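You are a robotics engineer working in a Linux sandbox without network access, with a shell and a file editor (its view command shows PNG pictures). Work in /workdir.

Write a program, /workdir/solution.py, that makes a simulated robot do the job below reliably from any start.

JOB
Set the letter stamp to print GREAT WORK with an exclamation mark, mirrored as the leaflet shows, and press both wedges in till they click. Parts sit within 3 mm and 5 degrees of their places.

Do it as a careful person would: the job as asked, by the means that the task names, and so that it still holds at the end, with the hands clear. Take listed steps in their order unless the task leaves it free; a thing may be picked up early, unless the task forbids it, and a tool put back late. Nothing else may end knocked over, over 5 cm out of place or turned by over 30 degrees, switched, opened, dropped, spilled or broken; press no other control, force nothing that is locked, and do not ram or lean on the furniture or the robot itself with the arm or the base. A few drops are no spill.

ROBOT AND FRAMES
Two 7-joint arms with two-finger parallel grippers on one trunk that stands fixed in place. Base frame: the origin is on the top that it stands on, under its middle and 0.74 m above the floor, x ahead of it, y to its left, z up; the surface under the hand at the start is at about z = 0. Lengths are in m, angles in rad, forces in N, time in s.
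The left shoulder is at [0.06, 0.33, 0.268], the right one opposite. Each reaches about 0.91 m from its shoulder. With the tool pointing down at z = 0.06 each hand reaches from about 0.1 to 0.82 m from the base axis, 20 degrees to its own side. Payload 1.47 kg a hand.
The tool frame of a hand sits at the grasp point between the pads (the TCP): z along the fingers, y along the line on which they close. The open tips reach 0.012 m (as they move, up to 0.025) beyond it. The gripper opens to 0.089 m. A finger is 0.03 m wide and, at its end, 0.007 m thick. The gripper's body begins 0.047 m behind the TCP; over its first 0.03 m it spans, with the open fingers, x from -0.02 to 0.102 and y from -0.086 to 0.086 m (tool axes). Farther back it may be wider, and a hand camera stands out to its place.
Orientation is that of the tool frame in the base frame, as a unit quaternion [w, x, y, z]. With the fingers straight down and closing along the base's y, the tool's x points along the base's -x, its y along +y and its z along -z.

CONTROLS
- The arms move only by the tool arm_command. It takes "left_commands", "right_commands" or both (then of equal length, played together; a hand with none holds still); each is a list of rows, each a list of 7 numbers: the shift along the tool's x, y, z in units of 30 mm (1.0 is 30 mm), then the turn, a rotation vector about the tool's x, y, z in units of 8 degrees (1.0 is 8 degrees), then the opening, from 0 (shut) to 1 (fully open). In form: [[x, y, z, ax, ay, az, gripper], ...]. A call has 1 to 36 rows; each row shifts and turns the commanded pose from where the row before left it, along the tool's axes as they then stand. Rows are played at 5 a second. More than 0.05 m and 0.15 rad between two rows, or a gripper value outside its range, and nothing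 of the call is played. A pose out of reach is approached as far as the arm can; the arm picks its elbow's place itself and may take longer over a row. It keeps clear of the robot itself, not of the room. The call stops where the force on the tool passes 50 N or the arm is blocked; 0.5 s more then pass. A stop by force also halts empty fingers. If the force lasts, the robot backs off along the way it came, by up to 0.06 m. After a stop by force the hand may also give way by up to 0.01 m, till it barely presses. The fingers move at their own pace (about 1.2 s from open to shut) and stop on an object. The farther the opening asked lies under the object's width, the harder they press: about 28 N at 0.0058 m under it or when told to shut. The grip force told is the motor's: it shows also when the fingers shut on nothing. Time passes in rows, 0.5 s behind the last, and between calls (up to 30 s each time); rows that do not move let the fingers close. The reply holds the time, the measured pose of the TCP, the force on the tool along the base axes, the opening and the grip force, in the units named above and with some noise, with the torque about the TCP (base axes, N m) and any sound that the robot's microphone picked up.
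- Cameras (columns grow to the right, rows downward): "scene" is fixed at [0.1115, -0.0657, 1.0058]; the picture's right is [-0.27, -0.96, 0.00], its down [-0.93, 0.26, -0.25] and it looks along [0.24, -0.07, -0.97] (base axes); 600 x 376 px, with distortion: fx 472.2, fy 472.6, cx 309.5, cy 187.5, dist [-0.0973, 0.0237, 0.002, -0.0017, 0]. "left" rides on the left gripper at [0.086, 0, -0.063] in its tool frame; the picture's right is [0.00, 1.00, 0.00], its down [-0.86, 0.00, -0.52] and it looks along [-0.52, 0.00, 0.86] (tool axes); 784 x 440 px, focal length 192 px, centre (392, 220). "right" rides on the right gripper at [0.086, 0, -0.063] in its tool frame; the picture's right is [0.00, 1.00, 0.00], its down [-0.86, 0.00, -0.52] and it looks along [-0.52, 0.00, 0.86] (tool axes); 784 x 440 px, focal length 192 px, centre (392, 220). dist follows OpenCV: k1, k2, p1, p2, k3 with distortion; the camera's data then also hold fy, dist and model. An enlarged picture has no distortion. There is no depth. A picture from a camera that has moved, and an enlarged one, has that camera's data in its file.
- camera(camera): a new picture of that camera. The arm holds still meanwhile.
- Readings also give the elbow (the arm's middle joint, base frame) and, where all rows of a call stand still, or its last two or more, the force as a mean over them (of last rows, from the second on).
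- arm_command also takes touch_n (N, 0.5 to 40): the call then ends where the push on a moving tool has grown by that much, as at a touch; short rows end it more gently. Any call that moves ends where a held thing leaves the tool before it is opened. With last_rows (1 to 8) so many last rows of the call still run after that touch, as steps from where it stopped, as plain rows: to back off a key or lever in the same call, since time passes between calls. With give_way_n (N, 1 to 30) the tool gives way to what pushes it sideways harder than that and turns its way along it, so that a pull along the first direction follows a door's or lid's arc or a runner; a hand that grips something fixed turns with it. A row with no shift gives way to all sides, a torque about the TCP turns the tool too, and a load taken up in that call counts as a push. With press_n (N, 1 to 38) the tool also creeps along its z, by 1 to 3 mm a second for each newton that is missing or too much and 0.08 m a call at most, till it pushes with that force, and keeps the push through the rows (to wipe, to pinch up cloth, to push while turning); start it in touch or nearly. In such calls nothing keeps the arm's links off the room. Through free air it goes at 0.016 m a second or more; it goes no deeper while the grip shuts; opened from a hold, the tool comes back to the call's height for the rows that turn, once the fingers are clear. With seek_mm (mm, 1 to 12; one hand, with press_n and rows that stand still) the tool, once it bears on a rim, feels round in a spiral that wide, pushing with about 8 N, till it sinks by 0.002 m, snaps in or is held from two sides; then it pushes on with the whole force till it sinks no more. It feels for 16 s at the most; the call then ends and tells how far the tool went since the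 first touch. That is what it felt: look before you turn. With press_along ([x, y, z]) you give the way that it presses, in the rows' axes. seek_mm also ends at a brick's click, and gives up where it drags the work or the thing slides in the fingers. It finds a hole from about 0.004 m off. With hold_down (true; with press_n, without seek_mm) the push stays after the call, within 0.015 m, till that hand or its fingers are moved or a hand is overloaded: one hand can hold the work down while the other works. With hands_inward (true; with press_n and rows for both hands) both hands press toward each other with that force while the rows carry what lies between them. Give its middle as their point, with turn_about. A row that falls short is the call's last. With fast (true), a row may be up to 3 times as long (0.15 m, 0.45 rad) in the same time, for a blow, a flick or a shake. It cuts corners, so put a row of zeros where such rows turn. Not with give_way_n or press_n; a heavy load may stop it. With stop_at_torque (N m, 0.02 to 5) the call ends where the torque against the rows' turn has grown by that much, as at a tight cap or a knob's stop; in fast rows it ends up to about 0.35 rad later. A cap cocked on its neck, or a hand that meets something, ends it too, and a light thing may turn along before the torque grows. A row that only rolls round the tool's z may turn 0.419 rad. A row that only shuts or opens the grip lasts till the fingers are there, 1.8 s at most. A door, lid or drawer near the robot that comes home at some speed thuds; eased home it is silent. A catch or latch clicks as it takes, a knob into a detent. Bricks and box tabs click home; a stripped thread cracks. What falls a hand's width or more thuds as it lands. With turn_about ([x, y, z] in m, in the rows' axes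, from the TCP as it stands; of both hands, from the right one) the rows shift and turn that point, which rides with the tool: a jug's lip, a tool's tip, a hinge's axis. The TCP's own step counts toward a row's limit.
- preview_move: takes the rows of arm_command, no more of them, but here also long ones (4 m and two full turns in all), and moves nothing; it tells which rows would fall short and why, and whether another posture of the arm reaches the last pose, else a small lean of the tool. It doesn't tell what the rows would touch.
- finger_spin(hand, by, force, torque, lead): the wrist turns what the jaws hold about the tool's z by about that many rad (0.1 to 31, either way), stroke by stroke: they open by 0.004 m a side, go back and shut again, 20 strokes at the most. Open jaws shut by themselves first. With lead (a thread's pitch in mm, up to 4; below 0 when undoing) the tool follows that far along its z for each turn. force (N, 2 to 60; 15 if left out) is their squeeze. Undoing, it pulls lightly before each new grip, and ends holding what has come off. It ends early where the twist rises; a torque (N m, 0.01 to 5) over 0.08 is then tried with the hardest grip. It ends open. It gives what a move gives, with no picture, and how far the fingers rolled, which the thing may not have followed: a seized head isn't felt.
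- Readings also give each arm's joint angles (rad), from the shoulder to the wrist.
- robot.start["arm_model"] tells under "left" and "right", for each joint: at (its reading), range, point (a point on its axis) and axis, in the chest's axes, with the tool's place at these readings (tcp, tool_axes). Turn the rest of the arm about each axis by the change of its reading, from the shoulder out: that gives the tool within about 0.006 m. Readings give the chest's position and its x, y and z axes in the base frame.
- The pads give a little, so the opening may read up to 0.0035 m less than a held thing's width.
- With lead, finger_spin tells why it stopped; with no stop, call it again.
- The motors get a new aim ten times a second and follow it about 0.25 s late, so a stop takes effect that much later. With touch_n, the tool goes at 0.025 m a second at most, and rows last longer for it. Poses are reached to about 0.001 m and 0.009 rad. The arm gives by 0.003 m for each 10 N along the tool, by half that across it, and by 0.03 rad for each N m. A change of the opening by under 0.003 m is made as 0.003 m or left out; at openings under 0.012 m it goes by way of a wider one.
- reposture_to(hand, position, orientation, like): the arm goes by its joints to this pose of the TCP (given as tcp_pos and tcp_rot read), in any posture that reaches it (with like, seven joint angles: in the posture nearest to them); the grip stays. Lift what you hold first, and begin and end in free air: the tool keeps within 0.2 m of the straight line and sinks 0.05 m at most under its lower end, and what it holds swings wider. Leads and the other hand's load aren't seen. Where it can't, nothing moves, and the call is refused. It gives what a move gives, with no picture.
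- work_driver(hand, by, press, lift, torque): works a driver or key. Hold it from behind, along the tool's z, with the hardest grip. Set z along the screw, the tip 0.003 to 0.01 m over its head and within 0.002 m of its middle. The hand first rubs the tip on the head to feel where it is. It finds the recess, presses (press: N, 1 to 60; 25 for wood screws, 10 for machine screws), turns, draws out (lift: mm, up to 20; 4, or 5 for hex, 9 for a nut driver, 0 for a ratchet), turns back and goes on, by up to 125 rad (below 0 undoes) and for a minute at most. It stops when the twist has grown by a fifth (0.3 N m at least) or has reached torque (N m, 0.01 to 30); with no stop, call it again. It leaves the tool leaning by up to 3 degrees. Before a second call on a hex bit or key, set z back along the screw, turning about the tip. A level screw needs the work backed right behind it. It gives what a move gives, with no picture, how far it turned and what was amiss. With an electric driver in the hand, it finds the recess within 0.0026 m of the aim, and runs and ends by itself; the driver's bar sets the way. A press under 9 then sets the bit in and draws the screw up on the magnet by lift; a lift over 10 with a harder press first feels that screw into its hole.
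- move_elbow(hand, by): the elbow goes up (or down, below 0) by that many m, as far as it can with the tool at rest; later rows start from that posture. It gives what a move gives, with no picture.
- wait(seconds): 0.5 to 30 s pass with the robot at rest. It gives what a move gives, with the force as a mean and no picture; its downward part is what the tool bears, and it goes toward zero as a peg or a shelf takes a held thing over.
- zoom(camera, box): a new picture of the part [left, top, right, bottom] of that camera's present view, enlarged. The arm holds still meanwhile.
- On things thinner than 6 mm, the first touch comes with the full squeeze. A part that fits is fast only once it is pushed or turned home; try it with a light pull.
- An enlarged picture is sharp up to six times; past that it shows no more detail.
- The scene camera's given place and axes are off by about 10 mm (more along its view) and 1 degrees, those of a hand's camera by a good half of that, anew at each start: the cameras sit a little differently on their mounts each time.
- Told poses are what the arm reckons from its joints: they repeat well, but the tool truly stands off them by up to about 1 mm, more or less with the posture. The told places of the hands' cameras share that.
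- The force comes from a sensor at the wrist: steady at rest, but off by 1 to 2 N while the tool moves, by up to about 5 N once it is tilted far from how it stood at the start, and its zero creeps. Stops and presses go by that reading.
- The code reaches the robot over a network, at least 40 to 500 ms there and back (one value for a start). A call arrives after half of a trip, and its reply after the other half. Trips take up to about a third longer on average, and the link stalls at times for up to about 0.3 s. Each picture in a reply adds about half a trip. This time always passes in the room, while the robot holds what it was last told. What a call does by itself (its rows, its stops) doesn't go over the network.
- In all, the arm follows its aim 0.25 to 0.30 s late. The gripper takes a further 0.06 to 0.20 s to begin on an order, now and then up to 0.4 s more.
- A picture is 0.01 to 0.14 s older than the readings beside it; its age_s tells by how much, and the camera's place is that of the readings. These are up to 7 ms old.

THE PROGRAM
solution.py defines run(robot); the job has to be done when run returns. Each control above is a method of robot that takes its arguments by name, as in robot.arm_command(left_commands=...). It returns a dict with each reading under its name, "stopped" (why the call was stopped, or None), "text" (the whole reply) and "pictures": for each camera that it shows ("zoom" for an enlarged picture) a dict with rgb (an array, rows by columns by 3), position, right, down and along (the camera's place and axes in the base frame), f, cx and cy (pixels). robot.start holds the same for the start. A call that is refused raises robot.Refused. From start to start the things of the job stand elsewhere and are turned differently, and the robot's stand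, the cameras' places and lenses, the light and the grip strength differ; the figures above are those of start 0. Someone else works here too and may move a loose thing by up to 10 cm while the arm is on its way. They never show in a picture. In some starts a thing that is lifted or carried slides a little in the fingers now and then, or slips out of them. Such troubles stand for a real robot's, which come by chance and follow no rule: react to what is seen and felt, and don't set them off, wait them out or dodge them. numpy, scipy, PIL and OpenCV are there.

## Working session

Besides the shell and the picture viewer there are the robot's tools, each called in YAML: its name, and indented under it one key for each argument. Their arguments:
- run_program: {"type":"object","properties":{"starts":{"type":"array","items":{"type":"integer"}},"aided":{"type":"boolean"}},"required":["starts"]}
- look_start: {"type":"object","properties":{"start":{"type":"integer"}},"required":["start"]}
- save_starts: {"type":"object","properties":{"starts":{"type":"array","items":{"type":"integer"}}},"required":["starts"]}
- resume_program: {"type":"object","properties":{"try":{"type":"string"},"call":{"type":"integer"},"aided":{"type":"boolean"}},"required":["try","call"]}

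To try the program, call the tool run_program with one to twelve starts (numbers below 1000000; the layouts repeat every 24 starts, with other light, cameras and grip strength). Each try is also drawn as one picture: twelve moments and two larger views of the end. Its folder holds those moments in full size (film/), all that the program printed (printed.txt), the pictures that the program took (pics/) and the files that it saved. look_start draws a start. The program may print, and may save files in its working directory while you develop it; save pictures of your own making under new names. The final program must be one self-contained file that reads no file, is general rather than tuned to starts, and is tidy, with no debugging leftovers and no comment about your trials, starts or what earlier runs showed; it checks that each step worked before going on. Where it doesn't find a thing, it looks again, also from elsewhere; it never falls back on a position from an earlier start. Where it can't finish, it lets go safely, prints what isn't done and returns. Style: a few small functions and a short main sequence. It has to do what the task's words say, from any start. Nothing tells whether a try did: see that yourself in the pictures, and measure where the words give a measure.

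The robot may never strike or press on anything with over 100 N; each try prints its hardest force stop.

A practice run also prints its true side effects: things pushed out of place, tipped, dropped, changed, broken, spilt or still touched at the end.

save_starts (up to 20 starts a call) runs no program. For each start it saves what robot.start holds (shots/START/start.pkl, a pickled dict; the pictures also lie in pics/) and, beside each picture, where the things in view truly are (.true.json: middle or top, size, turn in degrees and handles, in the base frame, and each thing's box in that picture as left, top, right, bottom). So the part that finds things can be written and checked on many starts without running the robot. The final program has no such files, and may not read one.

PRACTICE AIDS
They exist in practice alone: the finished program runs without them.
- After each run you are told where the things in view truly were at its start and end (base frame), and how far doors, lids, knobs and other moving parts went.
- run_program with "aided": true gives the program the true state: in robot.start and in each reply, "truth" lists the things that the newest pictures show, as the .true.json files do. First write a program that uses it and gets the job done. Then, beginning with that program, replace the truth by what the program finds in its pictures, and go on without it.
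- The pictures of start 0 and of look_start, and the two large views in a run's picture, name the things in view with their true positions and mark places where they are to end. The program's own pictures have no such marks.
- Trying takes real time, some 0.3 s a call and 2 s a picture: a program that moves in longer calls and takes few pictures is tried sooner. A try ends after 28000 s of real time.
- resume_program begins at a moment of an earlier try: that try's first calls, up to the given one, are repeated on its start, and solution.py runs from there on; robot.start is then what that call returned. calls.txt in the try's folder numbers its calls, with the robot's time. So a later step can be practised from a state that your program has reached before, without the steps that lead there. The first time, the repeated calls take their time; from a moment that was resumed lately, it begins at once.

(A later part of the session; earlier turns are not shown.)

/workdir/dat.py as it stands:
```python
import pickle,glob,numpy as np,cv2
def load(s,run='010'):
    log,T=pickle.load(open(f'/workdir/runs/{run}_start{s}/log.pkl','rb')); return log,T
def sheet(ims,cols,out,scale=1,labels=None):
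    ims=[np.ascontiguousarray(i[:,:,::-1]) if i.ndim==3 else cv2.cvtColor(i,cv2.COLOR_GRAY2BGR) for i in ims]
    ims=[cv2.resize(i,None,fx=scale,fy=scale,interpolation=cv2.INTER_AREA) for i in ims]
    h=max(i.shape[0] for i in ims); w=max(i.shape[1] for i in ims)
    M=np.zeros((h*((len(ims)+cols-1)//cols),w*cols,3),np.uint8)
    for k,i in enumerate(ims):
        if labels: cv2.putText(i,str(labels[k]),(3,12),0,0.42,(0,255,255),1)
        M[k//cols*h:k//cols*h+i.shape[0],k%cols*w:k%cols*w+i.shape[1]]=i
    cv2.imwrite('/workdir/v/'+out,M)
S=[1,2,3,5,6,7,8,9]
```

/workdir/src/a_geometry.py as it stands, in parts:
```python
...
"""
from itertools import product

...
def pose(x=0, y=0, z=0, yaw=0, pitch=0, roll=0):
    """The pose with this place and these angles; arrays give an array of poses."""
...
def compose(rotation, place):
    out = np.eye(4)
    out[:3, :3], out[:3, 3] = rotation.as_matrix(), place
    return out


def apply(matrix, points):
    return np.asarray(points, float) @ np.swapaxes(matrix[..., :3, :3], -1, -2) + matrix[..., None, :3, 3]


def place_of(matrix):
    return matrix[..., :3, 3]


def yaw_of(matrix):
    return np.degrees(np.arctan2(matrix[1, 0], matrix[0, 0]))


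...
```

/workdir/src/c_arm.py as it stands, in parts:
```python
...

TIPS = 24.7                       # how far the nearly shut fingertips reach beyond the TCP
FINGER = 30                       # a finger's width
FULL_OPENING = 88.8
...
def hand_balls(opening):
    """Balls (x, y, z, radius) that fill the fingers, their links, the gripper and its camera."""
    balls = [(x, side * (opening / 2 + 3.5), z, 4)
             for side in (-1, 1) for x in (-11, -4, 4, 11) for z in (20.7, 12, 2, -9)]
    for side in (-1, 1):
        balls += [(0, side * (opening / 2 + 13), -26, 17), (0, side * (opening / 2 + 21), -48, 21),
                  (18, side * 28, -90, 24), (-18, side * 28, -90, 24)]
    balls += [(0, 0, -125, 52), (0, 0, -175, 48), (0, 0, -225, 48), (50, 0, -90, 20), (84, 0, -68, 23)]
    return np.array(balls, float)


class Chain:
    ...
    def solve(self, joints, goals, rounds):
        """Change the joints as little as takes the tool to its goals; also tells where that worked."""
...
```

View /workdir/v/m1.png

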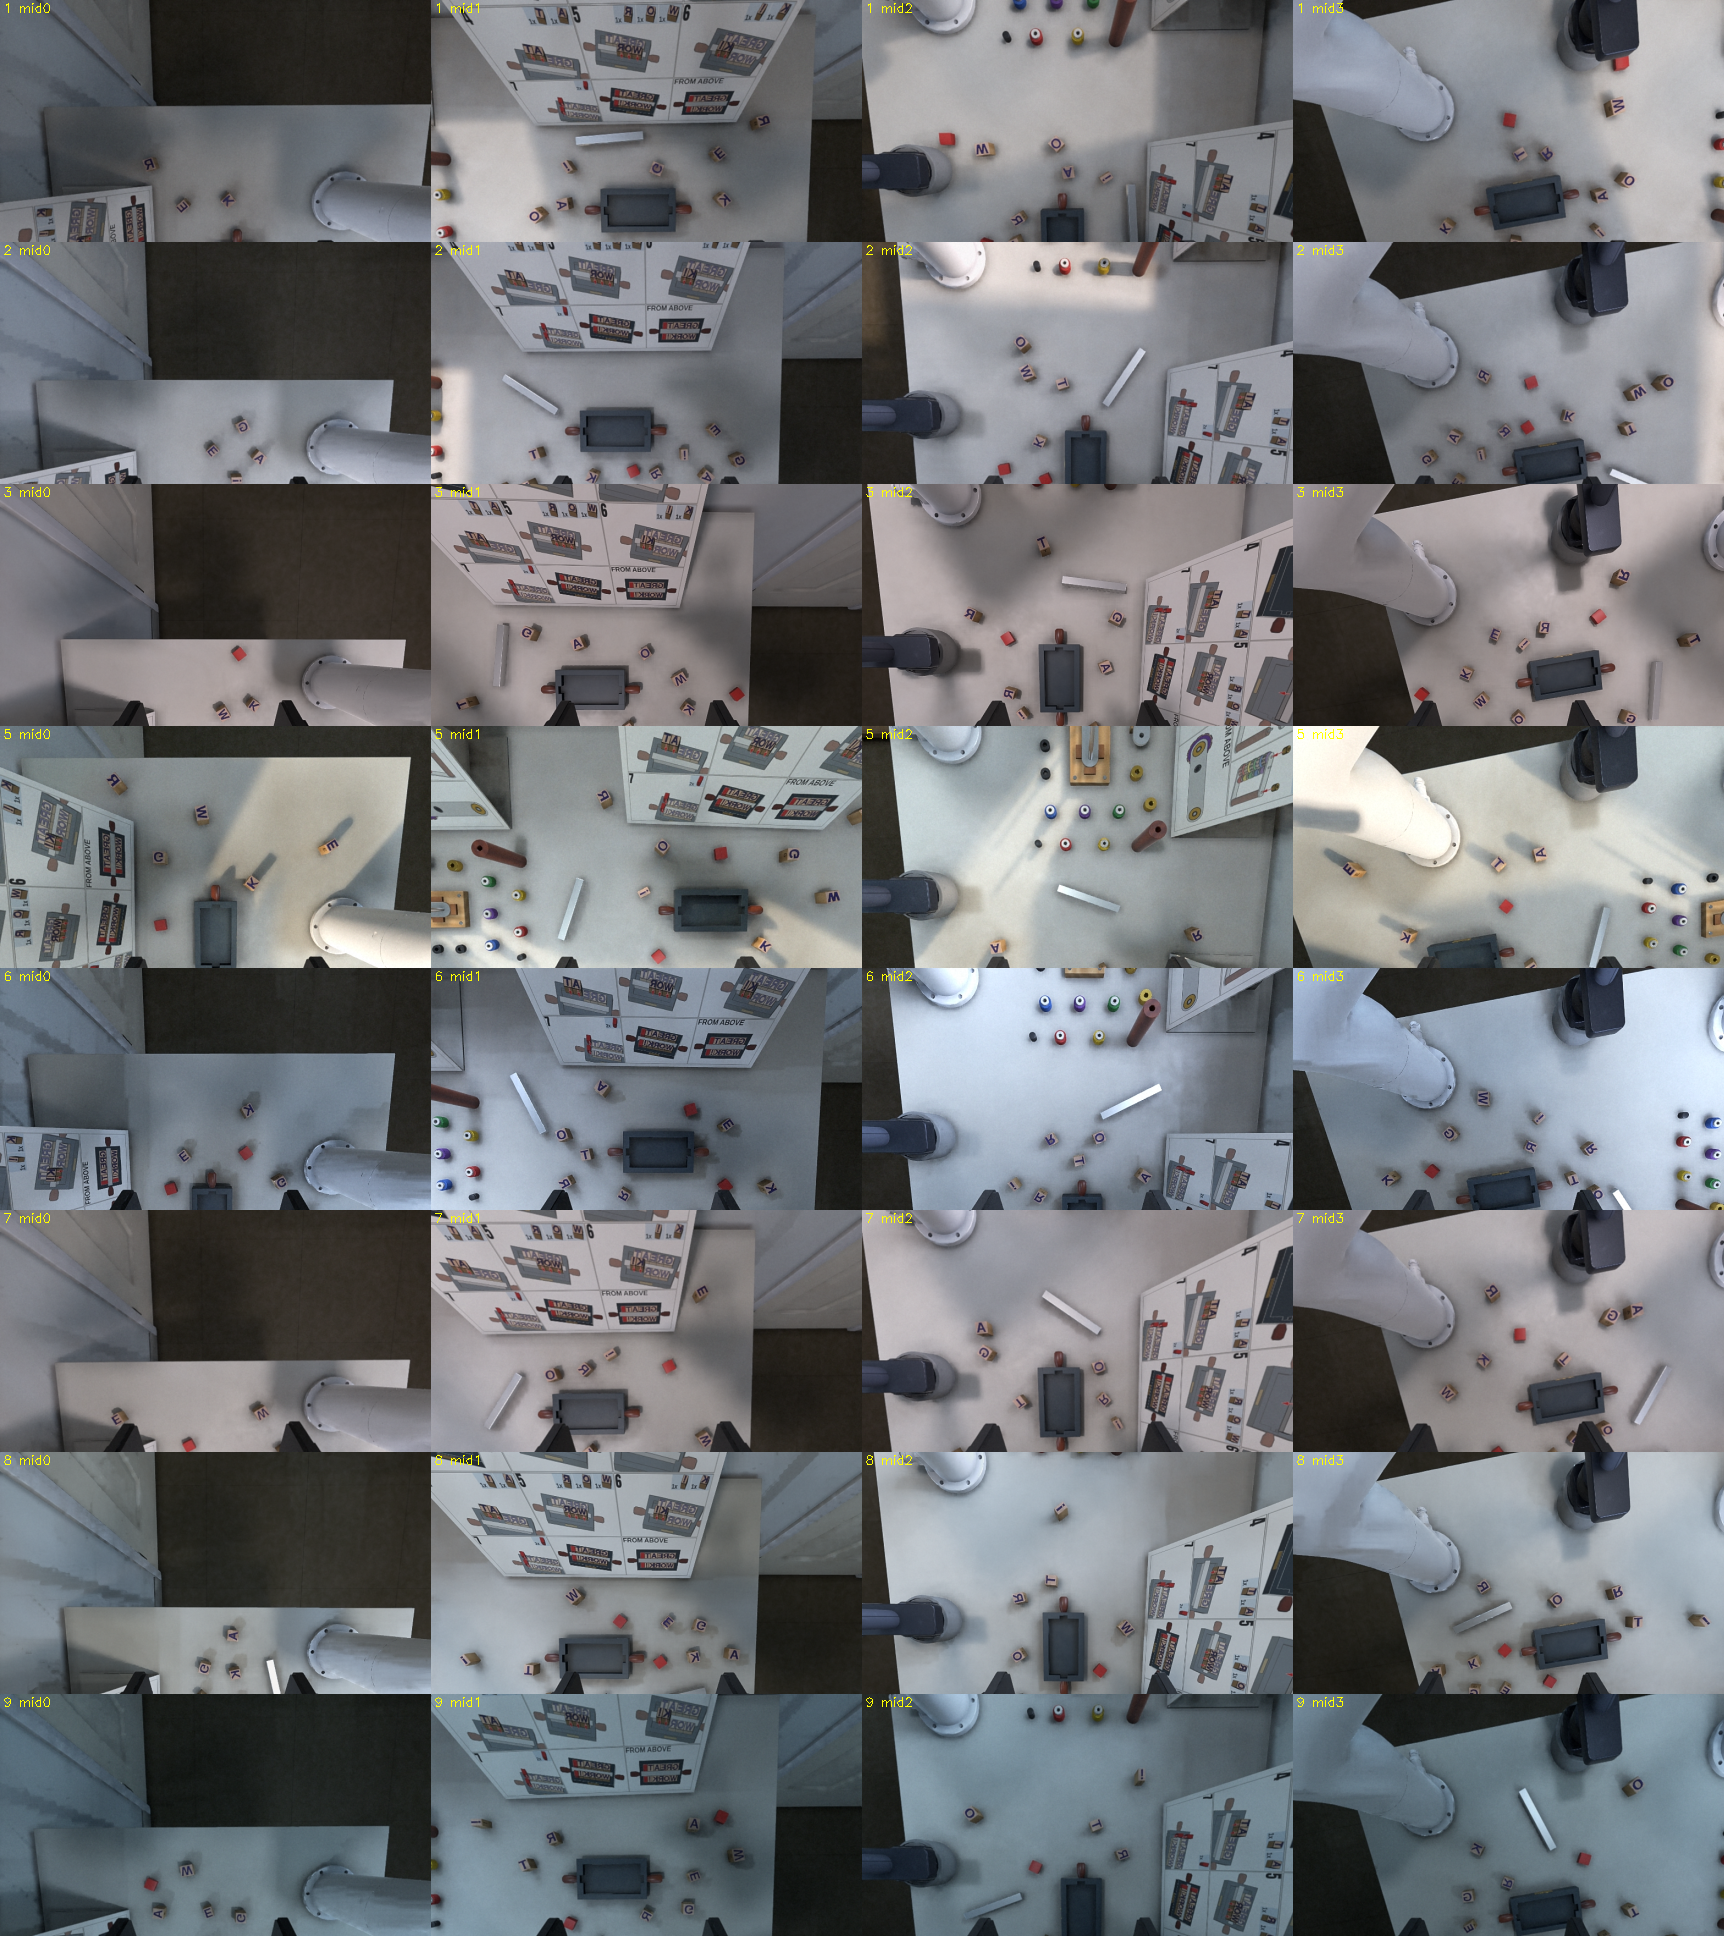

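```bash
cd /workdir && cat > src/b_kit.py <<'E'

# ----------------------------------------------------------------------------------------- the kit
# The x of the frame and of each part runs along the lines of type, y toward the letters' heads.

POCKET = np.array([125.9, 66.4])
FLOOR, RIM, BAR_TOP = 12, 22.1, 26                # heights in the frame
RELIEF = 2                                        # how far a letter stands out of its block
LINES = ('GREAT', 'WORK!')
WIDTHS = {'G': 24, 'R': 21, 'E': 19, 'A': 24, 'T': 21, 'W': 28, 'O': 23, 'K': 22, '!': 15, 'wedge': 14}
SIZES = {**{kind: (width - 0.4, 23.6, 26) for kind, width in WIDTHS.items()},
         'wedge': (13.4, 23.4, 23.4), 'bar': (139, 16, 14), 'frame': (153.2, 89.9, RIM)}
SYMMETRIC = ('O', 'bar', 'wedge')                 # these look and work the same after half a turn
GLYPHS = {                                        # outlines as seen on the blocks; holes run clockwise
    'G': ['-3.3 9.2 -6.4 7.8 -7.8 6.3 -8.6 4.5 -5 3.6 -3.5 5.4 -2 6.2 .8 6.3 2.7 5.6 4.1 4.4 4.9 2.4 5.1 -1.7 '
          '4.1 -4.3 3.2 -5.4 1 -6.5 -1.6 -6.5 -3.9 -5.9 -5.2 -5 -5.2 -2.3 -1 -2.3 -1 .5 -8.9 .5 -8.9 -6.4 -5.9 -8.4 '
          '-2.1 -9.4 2.3 -9.3 4.2 -8.7 6.2 -7.4 7.5 -6.1 8.4 -3.9 8.9 -1.3 8.9 2.3 7.6 5.8 5.6 7.8 3.2 9 .8 9.4'],
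    'R': ['-6.2 7.7 -7.3 5.4 -7.4 2 -5.9 -.3 -3.5 -1.7 -8.4 -9.4 -4.1 -9.4 .2 -2.3 4.5 -2.3 4.5 -9.4 8.4 -9.4 '
          '8.4 9.4 -2.1 9.4 -4.2 8.9', '-3.6 4.3 -2.9 5.7 -1.3 6.4 4.5 6.4 4.5 .8 -1.1 .8 -2.6 1.3 -3.6 2.9'],
    'E': ['-6.8 9.4 -6.8 6.4 3.6 6.4 3.6 1.8 -6 1.8 -6 -1.4 3.6 -1.4 3.6 -6.2 -7.4 -6.2 -7.4 -9.4 7.4 -9.4 7.4 9.4'],
    'A': ['-2.4 9.4 -9.2 -9.4 -5.2 -9.4 -3.5 -4.6 3.5 -4.6 5.2 -9.4 9.2 -9.4 2.4 9.4', '0 6.1 2.6 -1.7 -2.6 -1.7'],
    'T': ['-8 9.4 -8 6.2 -1.9 6.2 -1.9 -9.4 1.9 -9.4 1.9 6.2 8 6.2 8 9.4'],
    'W': ['11.8 9.4 8.1 9.4 5.2 -4.9 2 9.4 -2 9.4 -5.2 -4.9 -8.1 9.4 -11.8 9.4 -7.4 -9.4 -3 -9.4 0 5 3 -9.4 7.4 -9.4'],
    'O': ['1.5 9.4 -1.5 9.4 -4.1 8.7 -6.2 7.5 -7.2 6.5 -8.6 4.1 -9.2 1.5 -9.2 -1.5 -8.4 -4.4 -7.3 -6.3 -5.3 -8.1 '
          '-1.6 -9.4 1.6 -9.4 5.3 -8.1 7.3 -6.3 8.4 -4.4 9.2 -1.5 9.2 1.5 8.6 4.1 7.2 6.5 6.2 7.5 4.1 8.7',
          '1.2 6.4 2.9 5.7 4.3 4.2 5.2 1.6 5.2 -1.4 4.5 -3.9 3.5 -5.3 1.4 -6.3 -1.4 -6.3 -3.5 -5.3 -4.5 -3.9 '
          '-5.2 -1.4 -5.2 1.6 -4.3 4.2 -2.9 5.7 -1.2 6.4'],
    'K': ['-8.3 9.4 -.3 1.4 -8.8 -9.4 -4.2 -9.4 2.5 -.8 4.7 -2.5 4.7 -9.4 8.8 -9.4 8.8 9.4 4.7 9.4 4.7 1.2 -3.5 9.4'],
    '!': ['-1.9 -5.8 -1.9 -9.4 1.9 -9.4 1.9 -5.8', '-1.9 9.4 -1.6 -3.8 1.6 -3.8 1.9 9.4'],
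}
GLYPHS = {kind: [np.array(text.split(), float).reshape(-1, 2) for text in texts] for kind, texts in GLYPHS.items()}
SHEET = pose(roll=60)                             # the leaflet's sheet, from the middle of its foot
DRAWINGS = [(0, 48, 1), (134, 44, 1), (-133, 214, 1), (-108, 28, 0.4), (-119, 114, 0.5), (-10, 130, 0.5),
            (148, 128, 0.5), (1, 214, 0.5), (120, 203, 0.5)]              # middle on the sheet, darkness
CUBE = np.array(list(product((-1, 1), repeat=3)), float)


def profile(kind):
    """A part's side view (x, z) about its middle; the wedge tapers toward its foot."""
    x, _, z = np.array(SIZES[kind]) / 2
    half = [(x - 2.5, -z), (x, 7 - z), (x, z)] if kind == 'wedge' else [(x, -z), (x, z)]
    return np.array(half + [(-u, v) for u, v in half[::-1]])


def sides(outline):
    """The sides of a closed outline: start, end and outward direction."""
    ends = np.roll(outline, -1, 0)
    along = (ends - outline) / np.linalg.norm(ends - outline, axis=1, keepdims=True)
    return zip(outline, ends, along[:, ::-1] * (1, -1))


def edges_of(kind, lettered):
    """A part's edges: start, end, and two directions, from either of which the edge can be seen."""
    _, y, z = np.array(SIZES[kind]) / 2
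    if kind == 'frame':
        outer, inner = np.array(SIZES[kind][:2]) / 2, POCKET / 2
        walls = [(outer * (-1, 1), outer), (outer * (1, -1), outer), (inner * (-1, 1), inner),
                 ((inner[0], 8.5), inner), ((inner[0], -8.5), inner * (1, -1))]
        return np.array([[(*s * np.array(a), z), (*s * np.array(b), z), (0, 0, 1), (0, 0, 1)]
                         for a, b in walls for s in (-1, 1)])
    faces, edges = list(sides(profile(kind))), []
    for (a, b, out), (_, _, after) in zip(faces, faces[1:] + faces[:1]):
        edges += [[(a[0], s * y, a[1]), (b[0], s * y, b[1]), (out[0], 0, out[1]), (0, s, 0)] for s in (-1, 1)]
        edges.append([(b[0], -y, b[1]), (b[0], y, b[1]), (out[0], 0, out[1]), (after[0], 0, after[1])])
    for outline in GLYPHS.get(kind, []) if lettered else []:
        for a, b, out in sides(outline):
            edges += [[(*a, level), (*b, level), (*s * out, 0), (*s * out, 0)] for s, level in ((1, z), (-1, z + RELIEF))]
    return np.array(edges)


class Thing:
    """The frame, or a loose part, with the pose of its middle."""

    def __init__(self, kind, where):
        self.kind, self.pose = kind, where
        self.size = np.array(SIZES[kind], float)

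    @property
    def place(self):
        return place_of(self.pose)

    @property
    def upright(self):
        return self.pose[2, 2] > 0.9

    def corners(self):
        return apply(self.pose, [(x, s * self.size[1] / 2, z) for x, z in profile(self.kind) for s in (-1, 1)])

    def box(self, padding=0):
        """The box around it, the raised letter and the frame's handles included."""
        more = np.array([34, 0, 2] if self.kind == 'frame' else [0, 0, RELIEF * (self.kind in GLYPHS)])
        return self.pose @ pose(z=more[2] / 2), self.size / 2 + more * (1, 1, 0.5), padding


def resting(kind, x, y, turn):
    """A thing turned this way that lies on the table at x, y."""
    thing = Thing(kind, pose(x, y) @ turn)
    thing.pose[2, 3] = RELIEF * (kind in GLYPHS and turn[2, 2] < -0.9) - thing.corners()[:, 2].min()
    return thing


def leaflet_box(leaflet, padding):
    return leaflet @ SHEET @ pose(0, 150, -100), np.array([210, 150, 100]), padding

E
cat > src/d_vision.py <<'E'

# ------------------------------------------------------------------------------------------ seeing

class View:
    """A picture of the hand's camera, with the camera's pose and the hand in front of it."""

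    def __init__(self, picture, mount, lens, opening):
        axes = Rotation.from_matrix(np.transpose([picture['right'], picture['down'], picture['along']]))
        self.told = compose(axes, 1000 * np.array(picture['position']))
        self.camera, self.tool = self.told @ mount, self.told @ np.linalg.inv(lens)
        self.focal, self.centre = picture['f'], np.array([picture['cx'], picture['cy']]) - 0.5
        self.image = cv2.GaussianBlur(picture['rgb'].astype(np.float32), (0, 0), 0.8)
        self.hand = [(self.tool @ pose(*ball[:3]), ball[3], 0) for ball in hand_balls(opening)[:-5]]

    def project(self, points, camera=None):
        camera = self.camera if camera is None else camera
        local = (points - place_of(camera)) @ camera[:3, :3]
        return self.centre + self.focal * local[..., :2] / np.maximum(local[..., 2:], 5)

    def on_level(self, pixel, z):
        """The point at height z that shows at this pixel."""
        ray = self.camera[:3, :3] @ [*(pixel - self.centre) / self.focal, 1]
        return place_of(self.camera) + ray * (z - self.camera[2, 3]) / min(ray[2], -1e-3)

    def scale(self, point):
        """Pixels per mm at this point."""
        return self.focal / max((point - place_of(self.camera)) @ self.camera[:3, 2], 5)

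    def clear_of(self, boxes):
        """A picture that is 1 where neither the hand nor one of the boxes shows."""
        mask = np.ones(self.image.shape[:2], np.float32)
        for where, half, padding in [*self.hand, *boxes]:
            corners = self.project(apply(where, CUBE * (half + padding)))
            cv2.fillConvexPoly(mask, cv2.convexHull(corners.astype(np.int32)), 0)
        return mask


def sample(image, pixels, border=cv2.BORDER_CONSTANT):
    return cv2.remap(image, pixels.astype(np.float32), None, cv2.INTER_LINEAR, borderMode=border)


def find_oblong(views, kind, hidden, slack):
    """Search the table for the four top edges of the frame or the bar; slack allows for unsure views."""
    length, width, height = SIZES[kind]
    cell, middle = 2, np.array([330, -180])
    grid = np.stack(np.meshgrid(*[np.arange(-560, 560, cell)] * 2), -1)
    level = np.dstack([grid + middle, np.full(grid.shape[:2], height)])
    flats = []
    for view in views:
        pixels = view.project(level)
        shade = cv2.GaussianBlur(np.log(sample(view.image, pixels).mean(2) + 15), (0, 0), 0.6)
        seen = cv2.erode(sample(view.clear_of(hidden), pixels), np.ones((7, 7))) > 0.99
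        flats.append(np.dstack([*np.clip(np.gradient(shade), -0.12, 0.12)[::-1] * seen, seen]).astype(np.float32))
    best = (-1, None)
    for yaw in np.arange(-180, 0, 2.0):
        turn = pose(yaw=yaw)[:2, :2]
        pixels = (grid @ turn.T + 560) / cell
        sums = np.zeros((4,) + grid.shape[:2], np.float32)
        for flat in flats:
            turned = sample(flat, pixels)
            for axis, span in enumerate([(1, int(width / cell) | 1), (int(length / cell) | 1, 1)]):
                slope = np.abs(cv2.blur(turned[..., :2] @ turn[:, axis].astype(np.float32), span))
                sums[axis] += cv2.dilate(slope, np.ones((slack, slack)))
                sums[axis + 2] += cv2.blur(turned[..., 2], span)
        ends, flanks = sums[:2] / (sums[2:] + 0.5)
        along, across = round(length / 2 / cell), round(width / 2 / cell)
        flanks = np.roll(flanks, across, 0) * np.roll(flanks, -across, 0)
        beyond = np.maximum(np.roll(flanks, 2 * along, 1), np.roll(flanks, -2 * along, 1))
        score = np.maximum(flanks - beyond, 0) * np.sqrt(np.roll(ends, along, 1) * np.roll(ends, -along, 1))
        peak = np.unravel_index(score.argmax(), score.shape)
        if score[peak] > best[0]:
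            best = score[peak], resting(kind, *turn @ grid[peak] + middle, pose(yaw=yaw))
    return best[1], best[0] ** (1 / 3)


def find_leaflet(views, near):
    """The pose of the leaflet's foot, from the pattern of its drawings, and how well that matches."""
    spots = np.stack(np.meshgrid(np.arange(-195, 200, 13), np.arange(10, 260, 13), [0]), -1).reshape(-1, 3)
    pattern = sum(dark * np.clip(np.min((45, 27) - np.abs(spots[:, :2] - (u, v)), 1) / 10, 0, 1)
                  for u, v, dark in DRAWINGS)
    match = 0
    for step, turn, count in ((12, 5, 12), (4, 2, 4), (1.5, 0.5, 4)):
        x, y, yaw = np.meshgrid(*[np.arange(-count, count + 1)] * 2, np.arange(-5, 6))
        poses = near @ pose(step * x.ravel(), step * y.ravel(), 0, turn * yaw.ravel())
        points, scores, weights = apply(poses @ SHEET, spots).astype(np.float32), 0, 0
        for view in views:
            shade = np.log(view.image.mean(2) + 15)
            shade = cv2.GaussianBlur(shade, (0, 0), 25) - cv2.GaussianBlur(shade, (0, 0), 2.5)
            shade, seen = np.moveaxis(sample(np.dstack([shade, view.clear_of([])]), view.project(points)), -1, 0)
            count = seen.sum(1, keepdims=True) + 1
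            a, b = (seen * (v - (seen * v).sum(1, keepdims=True) / count) for v in (shade, pattern))
            scores += count[:, 0] * (a * b).sum(1) / np.sqrt((a * a).sum(1) * (b * b).sum(1) + 1e-3)
            weights += count[:, 0]
        scores = scores / (weights + 100)
        near, match = poses[scores.argmax()], scores.max()
    return near, match

E
cat > off.py <<'E'
import time
from dat import *
G={}
exec(''.join(open(f'/workdir/src/{f}.py').read() for f in('a_geometry','b_kit','c_arm','d_vision')),globals())
np.set_printoptions(precision=2,suppress=True,linewidth=200)
LENS = compose(Rotation.from_matrix(np.array([[0,1,0],[-0.8567,0,-0.5158],[-0.5158,0,0.8567]]).T),[86,0,-63])
def views(log,pre,mount=np.eye(4),op=88.8): return [View(p,mount,LENS,op) for tag,p,_,_ in log if tag.startswith(pre)]
def tr(T,name): return [np.array([*np.array(t['centre'])*1000,t['yaw']]) for t in T if t['name']==name]
E
cat > t7.py <<'E'
from off import *
for s in S:
    log,T=load(s); V=views(log,'mid'); t0=time.time()
    f,sc=find_oblong([V[1],V[3]],'frame',[],7); t1=time.time()
    l,m=find_leaflet([V[1]],pose(f.place[0]+180,f.place[1],0,-90)); t2=time.time()
    l2,m2=find_leaflet(V,pose(f.place[0]+180,f.place[1],0,-90)); t3=time.time()
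    L=tr(T,'letter stamp leaflet')[0]
    print(s,f.place[:2]-tr(T,'letter frame')[0][:2],round(yaw_of(f.pose)),round(sc,3),'leaf',apply(l,[[0,97,0]])[0,:2]-L[:2],round(yaw_of(l)-L[3],1),round(m,2),apply(l2,[[0,97,0]])[0,:2]-L[:2],round(yaw_of(l2)-L[3],1),round(m2,2),np.array([t1-t0,t2-t1,t3-t2]))
E
python3 t7.py
```

```text
1 [3. 0.] -90 0.072 leaf [10.49  4.69] 1.0 0.47 [14.5  4.5] 0.0 0.48 [1.23 0.5  1.23]
2 [ 3. -6.] -90 0.084 leaf [-10.01   0.69] 1.0 0.53 [-0.59 -2.28] -2.5 0.49 [1.2  0.46 1.18]
3 [ -1. -12.] -90 0.082 leaf [0.49 3.81] 0.0 0.56 [-2.5   4.85] 1.5 0.55 [1.16 0.46 1.18]
5 [-7.  4.] -90 0.067 leaf [  8.86 -13.73] -0.5 0.49 [ 2.78 -9.28] 0.0 0.48 [1.16 0.46 1.16]
6 [1. 2.] -90 0.066 leaf [2.5 7.5] 0.0 0.53 [2.44 8.4 ] 0.5 0.51 [1.15 0.41 1.2 ]
7 [ -7. -10.] -90 0.068 leaf [ 9.44 11.33] 2.0 0.52 [ 8.44 11.44] 2.0 0.48 [1.14 0.46 1.18]
8 [ 5. -6.] -90 0.073 leaf [ 4.   -2.85] -0.5 0.54 [ 5.48 -3.75] -1.0 0.54 [1.21 0.46 1.2 ]
9 [-1. -4.] -90 0.081 leaf [-2.46  9.56] 0.5 0.55 [-3.72  7.84] 1.0 0.55 [1.22 0.44 1.28]
```

```bash
cd /workdir && cat >> src/d_vision.py <<'E'

def edge_points(thing, view, spacing):
    """Points on those edges of a thing that face the camera, and the edges' directions, in its own axes."""
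    eye = apply(np.linalg.inv(thing.pose), [place_of(view.camera)])[0]
    points, directions = [], []
    for start, end, *faces in edges_of(thing.kind, thing.upright):
        length = np.linalg.norm(end - start)
        if max(face @ (eye - start) for face in faces) > 0:
            count = max(round(length / spacing), 1)
            points += [start + (end - start) * (k + 1) / (count + 1) for k in range(count)]
            directions += [(end - start) / length] * count
    return np.array(points), np.array(directions)


def match_edges(thing, view, mask, reach):
    """Look across the thing's edges, up to reach mm, for the edges in the picture."""
    points, directions = edge_points(thing, view, 1.2 if thing.size[0] < 100 else 2.5)
    pixels = view.project(apply(thing.pose, points))
    along = view.project(apply(thing.pose, points + directions)) - pixels
    along /= np.linalg.norm(along, axis=1, keepdims=True) + 1e-9
    across, span = along[:, ::-1] * (1, -1), max(round(reach * view.scale(thing.place)), 2)
    offsets = np.arange(-span - 2, span + 3)
    lines = pixels[:, None] + offsets[:, None] * across[:, None]
    strip = np.mean([sample(view.image, lines + k * along[:, None]) for k in (-2, 0, 2)], 0)
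    slopes = np.linalg.norm(strip[:, 2:] - strip[:, :-2], axis=2)
    best = (slopes * np.exp(-0.5 * (offsets[1:-1] / span) ** 2))[:, 1:-1].argmax(1) + 1
    before, peak, after = (slopes[np.arange(len(best)), best + k] for k in (-1, 0, 1))
    shift = offsets[best + 1] + np.clip(0.5 * (after - before) / np.maximum(2 * peak - before - after, 1e-6), -1, 1)
    seen = sample(mask, lines).min(1) > 0.99
    found = (peak >= np.maximum(before, after)) & (peak > 3.5)
    return points[seen], (pixels + shift[:, None] * across)[seen], across[seen], found[seen]


def fit(thing, views, spread, hidden=(), reaches=(2.5, 1.2, 0.7), axes=np.eye(4)):
    """Move the thing till its edges lie on those in the pictures; gives the share that then do.

    spread tells how far it may move: along and about the axes, as (x, y, z, yaw, pitch, roll).
    With twelve numbers, the camera's place on the hand is found with it.
    """
    spread = np.r_[spread, np.zeros(6)][:12]
    free, pivot = np.flatnonzero(spread), compose(Rotation.from_matrix(axes[:3, :3]), thing.place)
    local, cameras = np.linalg.inv(pivot) @ thing.pose, [view.camera for view in views]
    masks, change = [view.clear_of(hidden) for view in views], np.zeros(12)

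    def misses(change):
        where, mount = pivot @ pose(*change[:6]) @ local, pose(*change[6:])
        return np.concatenate([((view.project(apply(where, points), camera @ mount) - pixels) * across).sum(1)
                               / view.scale(thing.place)
                               for view, camera, (points, pixels, across, _) in zip(views, cameras, matches)])

    for reach in reaches:
        matches = [match_edges(thing, view, mask, reach) for view, mask in zip(views, masks)]
        found = np.concatenate([match[3] for match in matches])
        for _ in range(5):
            miss = misses(change)
            slopes = np.stack([misses(change + 0.01 * np.eye(12)[k]) - miss for k in free], 1) / 0.01
            weighted = slopes.T * found * 4 / (1 + (miss / (0.1 + reach / 6)) ** 2)
            change[free] -= np.linalg.solve(weighted @ slopes + np.diag(spread[free] ** -2.0),
                                            weighted @ miss + change[free] / spread[free] ** 2)
        thing.pose = pivot @ pose(*change[:6]) @ local
        for view, camera in zip(views, cameras):
            view.camera = camera @ pose(*change[6:])
    return (found & (np.abs(misses(change)) < 0.35)).sum() / (len(found) + 10)

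E
cat >> off.py <<'E'
def overlay(view,things,gain=1.3,hidden=()):
    im=np.clip(view.image*gain,0,255).astype(np.uint8)
    m=view.clear_of(hidden); im[m<.5]=(im[m<.5]*0.6+np.array([0,0,60])).astype(np.uint8)
    for t in things:
        p,_=edge_points(t,view,1.2 if t.size[0]<100 else 2.5)
        for q in view.project(apply(t.pose,p)): cv2.circle(im,(int(round(q[0])),int(round(q[1]))),0,(0,255,0),1)
    return im
def six(T): return np.r_[T[:3,3],Rotation.from_matrix(T[:3,:3]).as_euler('ZYX',degrees=True)]
E
cat > t8.py <<'E'
from off import *
ims=[];M={}
for s in S:
    log,T=load(s); V=views(log,'mid'); t0=time.time()
    f,sc=find_oblong([V[1],V[3]],'frame',[],7)
    C=views(log,'cal'); W=[V[1],V[3]]
    t0=time.time()
    q=fit(f,C+W,(10,10,1,3,0,0,8,8,8,1,1,1),reaches=(16,12,8,5,3,1.5,0.8))
    m=np.linalg.inv(C[0].told)@C[0].camera; M[s]=(m,f.pose)
    per=[]
    for v in C:
        g=Thing('frame',f.pose.copy()); qq=fit(g,[v],(3,3,0,2,0,0)); per.append((six(g.pose)-six(f.pose))[[0,1,3]].round(2).tolist()+[round(qq,2)])
    print(s,round(q,2),six(f.pose)[:4]-np.r_[tr(T,'letter frame')[0][:2],RIM/2,-90],six(m),round(time.time()-t0,1),'\n     ',np.array(per).tolist())
    if s in(3,5,9): ims+=[overlay(v,[f]) for v in C]
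sheet(ims,2,'m1.png',0.9) ; pickle.dump(M,open('mounts.pkl','wb'))
E
python3 t8.py
```

```text
1 0.65 [ 0.39  0.15 -1.25  0.33] [-1.5  -3.57 20.19  0.28 -0.   -0.13] 0.3 
      [[0.04, -0.25, -0.01, 0.67], [0.0, 0.08, 0.08, 0.73], [0.02, -0.19, 0.06, 0.68], [0.05, 0.27, -0.11, 0.65]]
2 0.73 [-0.29  0.48  0.09 -0.01] [ 1.16 -3.92 -3.19 -0.18 -0.49  0.8 ] 0.2 
      [[0.03, 0.26, 0.0, 0.81], [0.05, -0.23, 0.12, 0.66], [-0.04, 0.04, 0.02, 0.82], [0.01, 0.08, -0.13, 0.74]]
3 0.36 [ 0.92 -1.94 -1.31 -0.38] [ 2.14  3.24 -7.67  0.47  0.37 -0.1 ] 0.3 
      [[0.09, 2.08, 0.12, 0.35], [0.05, 0.15, -0.04, 0.25], [-0.56, -0.44, 0.11, 0.26], [0.39, 0.16, 0.15, 0.31]]
5 0.27 [-4.91  3.15  5.1   1.35] [ 5.31  9.5   0.85 -1.73 -1.69  1.76] 0.2 
      [[-0.04, 0.14, -0.27, 0.41], [0.27, -0.68, 0.31, 0.37], [-1.25, 0.08, -0.84, 0.22], [0.2, 0.63, -0.55, 0.3]]
6 0.67 [-0.06  0.4   0.71  0.27] [ 2.6   1.58 -4.85 -0.35  0.25 -0.08] 0.2 
      [[0.08, 0.18, -0.03, 0.75], [0.09, -0.08, 0.09, 0.79], [0.07, -0.08, -0.02, 0.69], [-0.05, -0.08, -0.0, 0.72]]
7 0.44 [-5.59 -4.34 -5.   -0.38] [-3.58 -0.01 -1.92  0.8   0.33 -0.57] 0.2 
      [[0.04, 0.5, -0.0, 0.52], [-0.32, -0.56, 0.31, 0.22], [0.01, -0.82, 0.02, 0.54], [-0.03, 0.09, -0.08, 0.6]]
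8 0.72 [ 0.4  -0.23 -0.17 -0.04] [-1.59  1.22 -8.39 -0.16 -0.3  -0.15] 0.2 
      [[0.02, -0.04, -0.02, 0.74], [-0.04, -0.01, 0.14, 0.57], [-0.07, 0.07, 0.01, 0.77], [0.03, 0.15, -0.08, 0.86]]
9 0.66 [-0.68 -0.22 -0.02 -0.05] [ 8.4  -0.42 -8.05  0.28 -0.28 -0.14] 0.3 
      [[-0.01, -0.09, 0.02, 0.78], [-0.0, 0.28, -0.02, 0.61], [0.08, 0.62, 0.04, 0.58], [0.05, 0.02, 0.02, 0.81]]
```

View /workdir/v/m1.png

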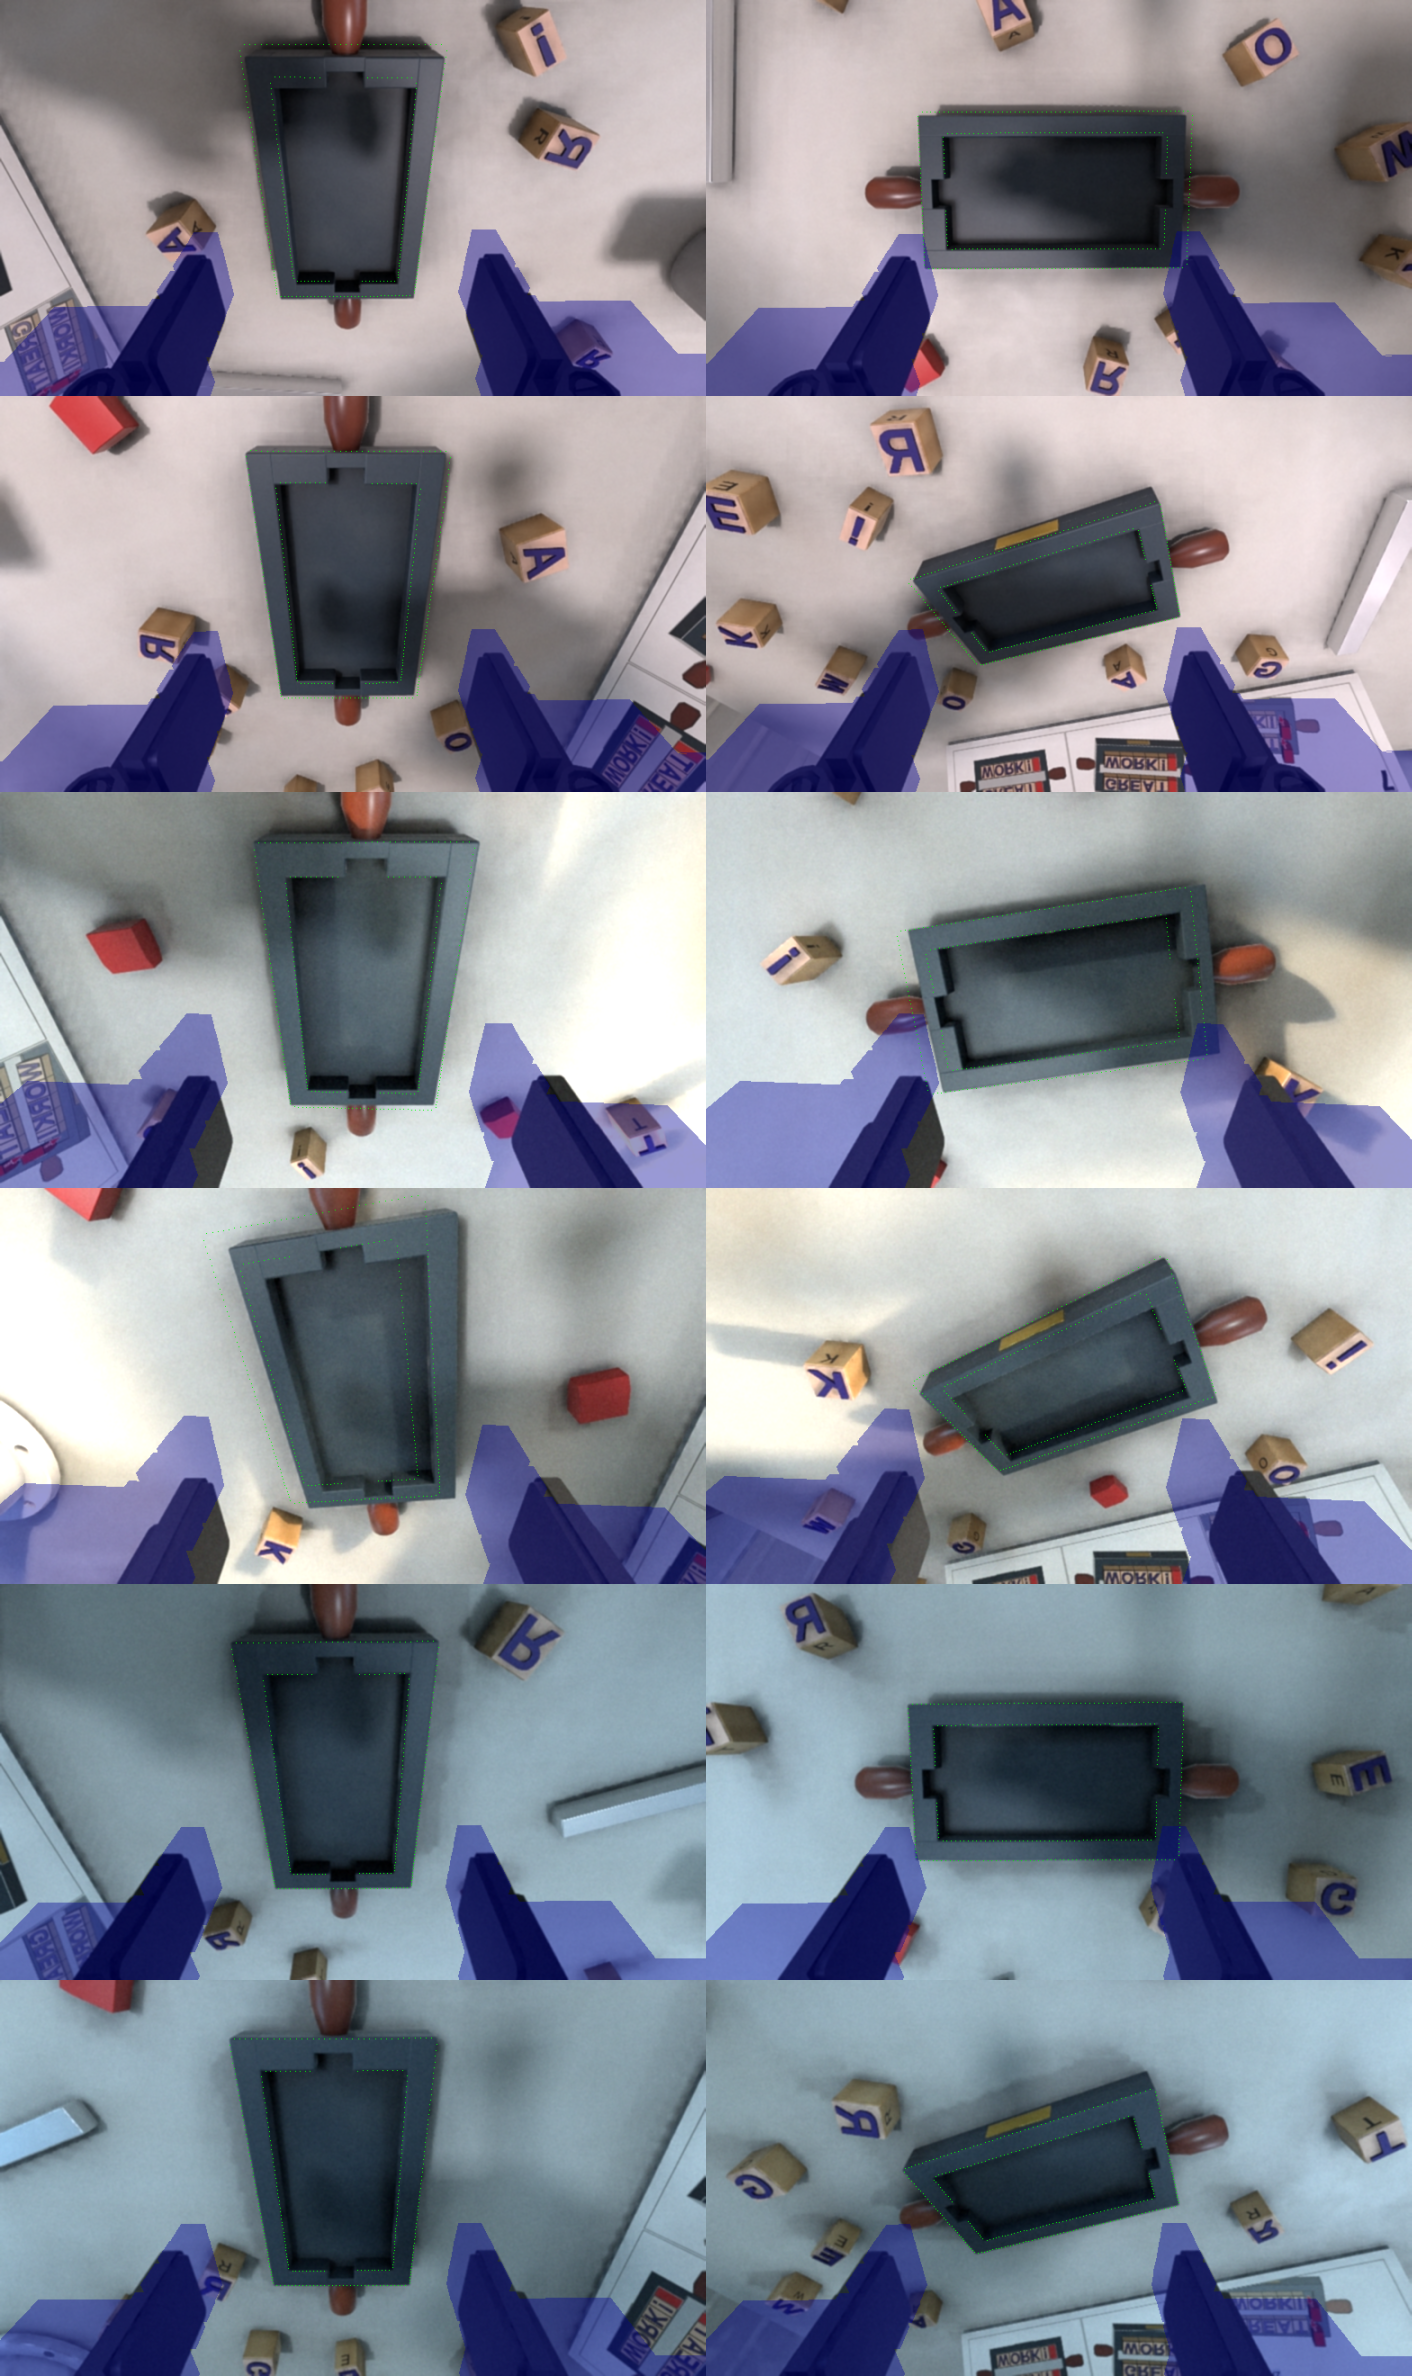

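```bash
cd /workdir && python3 - <<'E'
import re
s=open('src/b_kit.py').read()
a=s.index("    if kind == 'frame':\n        outer"); b=s.index("    faces, edges = list(sides")
s=s[:a]+s[b:]
s=s.replace("""    return np.array(edges)
""","""    for u, v in product(*POCKET[:, None] / 2 * (-1, 1)) if kind == 'frame' else []:
        edges += [[(u, v, z), (*end, z), (0, 0, 1), (0, 0, 1)] for end in ((0, v), (u, np.sign(v) * NOTCH / 2))]
    return np.array(edges)
""").replace("POCKET = np.array([125.9, 66.4])","POCKET, NOTCH = np.array([125.9, 66.4]), 17")
s=s.replace("def edges_of","@lru_cache\ndef edges_of")
open('src/b_kit.py','w').write(s)
s=open('src/a_geometry.py').read().replace("from itertools","from functools import lru_cache\nfrom itertools")
open('src/a_geometry.py','w').write(s)
s=open('src/c_arm.py').read()
s=s.replace("""    balls = [(x, side * (opening / 2 + 3.5), z, 4)
             for side in (-1, 1) for x in (-11, -4, 4, 11) for z in (20.7, 12, 2, -9)]""","""    tips = TIPS - 13 * (opening / FULL_OPENING) ** 3
    balls = [(x, side * (opening / 2 + 3.5), tips - back, 4)
             for side in (-1, 1) for x in (-11, -4, 4, 11) for back in (4, 13, 23, 34)]""").replace("TIPS = 24.7 ","TIPS = 24.9 ")
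open('src/c_arm.py','w').write(s)
s=open('src/d_vision.py').read()
s=s.replace("def edge_points(thing, view, spacing):","def edge_points(thing, view, outline_only=False):")
s=s.replace("""    points, directions = [], []
""","""    points, directions, spacing = [], [], 1.2 if thing.size[0] < 100 else 2.5
""")
s=s.replace("""        if max(face @ (eye - start) for face in faces) > 0:""","""        if sum(face @ (eye - start) > 0 for face in faces) in ((1,) if outline_only else (1, 2)):""")
s=s.replace("edge_points(thing, view, 1.2 if thing.size[0] < 100 else 2.5)","edge_points(thing, view, outline_only=reach > 3)")
open('src/d_vision.py','w').write(s)
s=open('off.py').read().replace("edge_points(t,view,1.2 if t.size[0]<100 else 2.5)","edge_points(t,view)")
open('off.py','w').write(s)
E
sed -i 's/reaches=(16,12,8,5,3,1.5,0.8)/reaches=(18,12,8,4,2,1.2,0.7)/' t8.py; python3 t8.py
```

```text
1 0.62 [ 0.4   0.12 -1.02  0.32] [-1.5  -3.5  19.9   0.31 -0.   -0.11] 0.2 
      [[0.03, -0.24, -0.02, 0.65], [-0.0, 0.11, 0.06, 0.71], [0.01, -0.25, 0.05, 0.63], [0.15, 0.4, -0.03, 0.46]]
2 0.55 [-0.3   0.43  0.64  0.86] [ 0.96 -5.   -3.76 -1.09 -0.46  0.46] 0.2 
      [[0.01, 0.04, -0.06, 0.72], [-0.03, -0.18, 0.17, 0.65], [-0.02, 0.0, -0.01, 0.67], [0.14, 0.03, 0.24, 0.44]]
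3 0.39 [-0.04  0.07  2.12  1.84] [  3.01  -0.7  -15.21  -1.9    0.16  -1.25] 0.2 
      [[0.0, -0.08, -0.37, 0.38], [-0.16, -0.22, 0.19, 0.57], [-0.02, 0.16, -0.25, 0.58], [-0.1, -0.29, 0.8, 0.43]]
5 0.35 [ 0.22  0.17 -0.06  2.55] [-5.07  2.88  4.84 -2.72 -0.13  1.19] 0.2 
      [[-0.0, -0.34, -0.04, 0.39], [0.44, -0.0, 0.42, 0.56], [-0.13, -0.29, -0.29, 0.36], [-0.01, 0.29, -0.08, 0.47]]
6 0.65 [-0.03  0.36  0.75  0.23] [ 2.56  1.68 -4.96 -0.28  0.26 -0.05] 0.2 
      [[0.05, 0.03, -0.05, 0.7], [0.06, -0.03, 0.07, 0.79], [0.03, -0.05, -0.02, 0.65], [-0.03, -0.01, -0.01, 0.58]]
7 0.35 [ 0.21 -0.38 -9.9   0.06] [ 3.29 -7.35  3.87  0.6   0.1  -2.29] 0.2 
      [[-0.06, -0.1, -0.34, 0.44], [0.3, -0.24, 0.39, 0.17], [0.17, 1.18, -0.33, 0.44], [-0.25, 0.44, 0.19, 0.39]]
8 0.42 [ 0.36 -0.34  0.66  1.82] [-1.11 -3.08 -8.85 -1.95 -0.44 -1.39] 0.2 
      [[-0.04, -0.1, -0.26, 0.58], [-0.13, 0.06, 0.16, 0.54], [0.02, 0.2, -0.27, 0.38], [0.02, 0.02, 0.55, 0.42]]
9 0.55 [-0.66 -0.09  0.37  0.27] [ 8.58 -0.78 -8.3  -0.09 -0.33 -0.26] 0.2 
      [[-0.04, -0.28, 0.0, 0.76], [-0.11, 0.13, 0.03, 0.64], [0.03, 0.26, 0.06, 0.48], [0.24, -0.14, 0.26, 0.52]]
```

```bash
cd /workdir && cat > t9.py <<'E'
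from off import *
M=pickle.load(open('mounts.pkl','rb')); ims=[]
for s in (6,3):
    log,T=load(s); C=views(log,'cal',M[s][0]); f=Thing('frame',M[s][1])
    for k in (0,3): ims.append(cv2.resize(overlay(C[k],[f],1.8)[20:340,200:600],None,fx=2.2,fy=2.2,interpolation=cv2.INTER_CUBIC))
sheet(ims,2,'m1.png',1)
E
python3 t9.py
```

```text
(no output)
```

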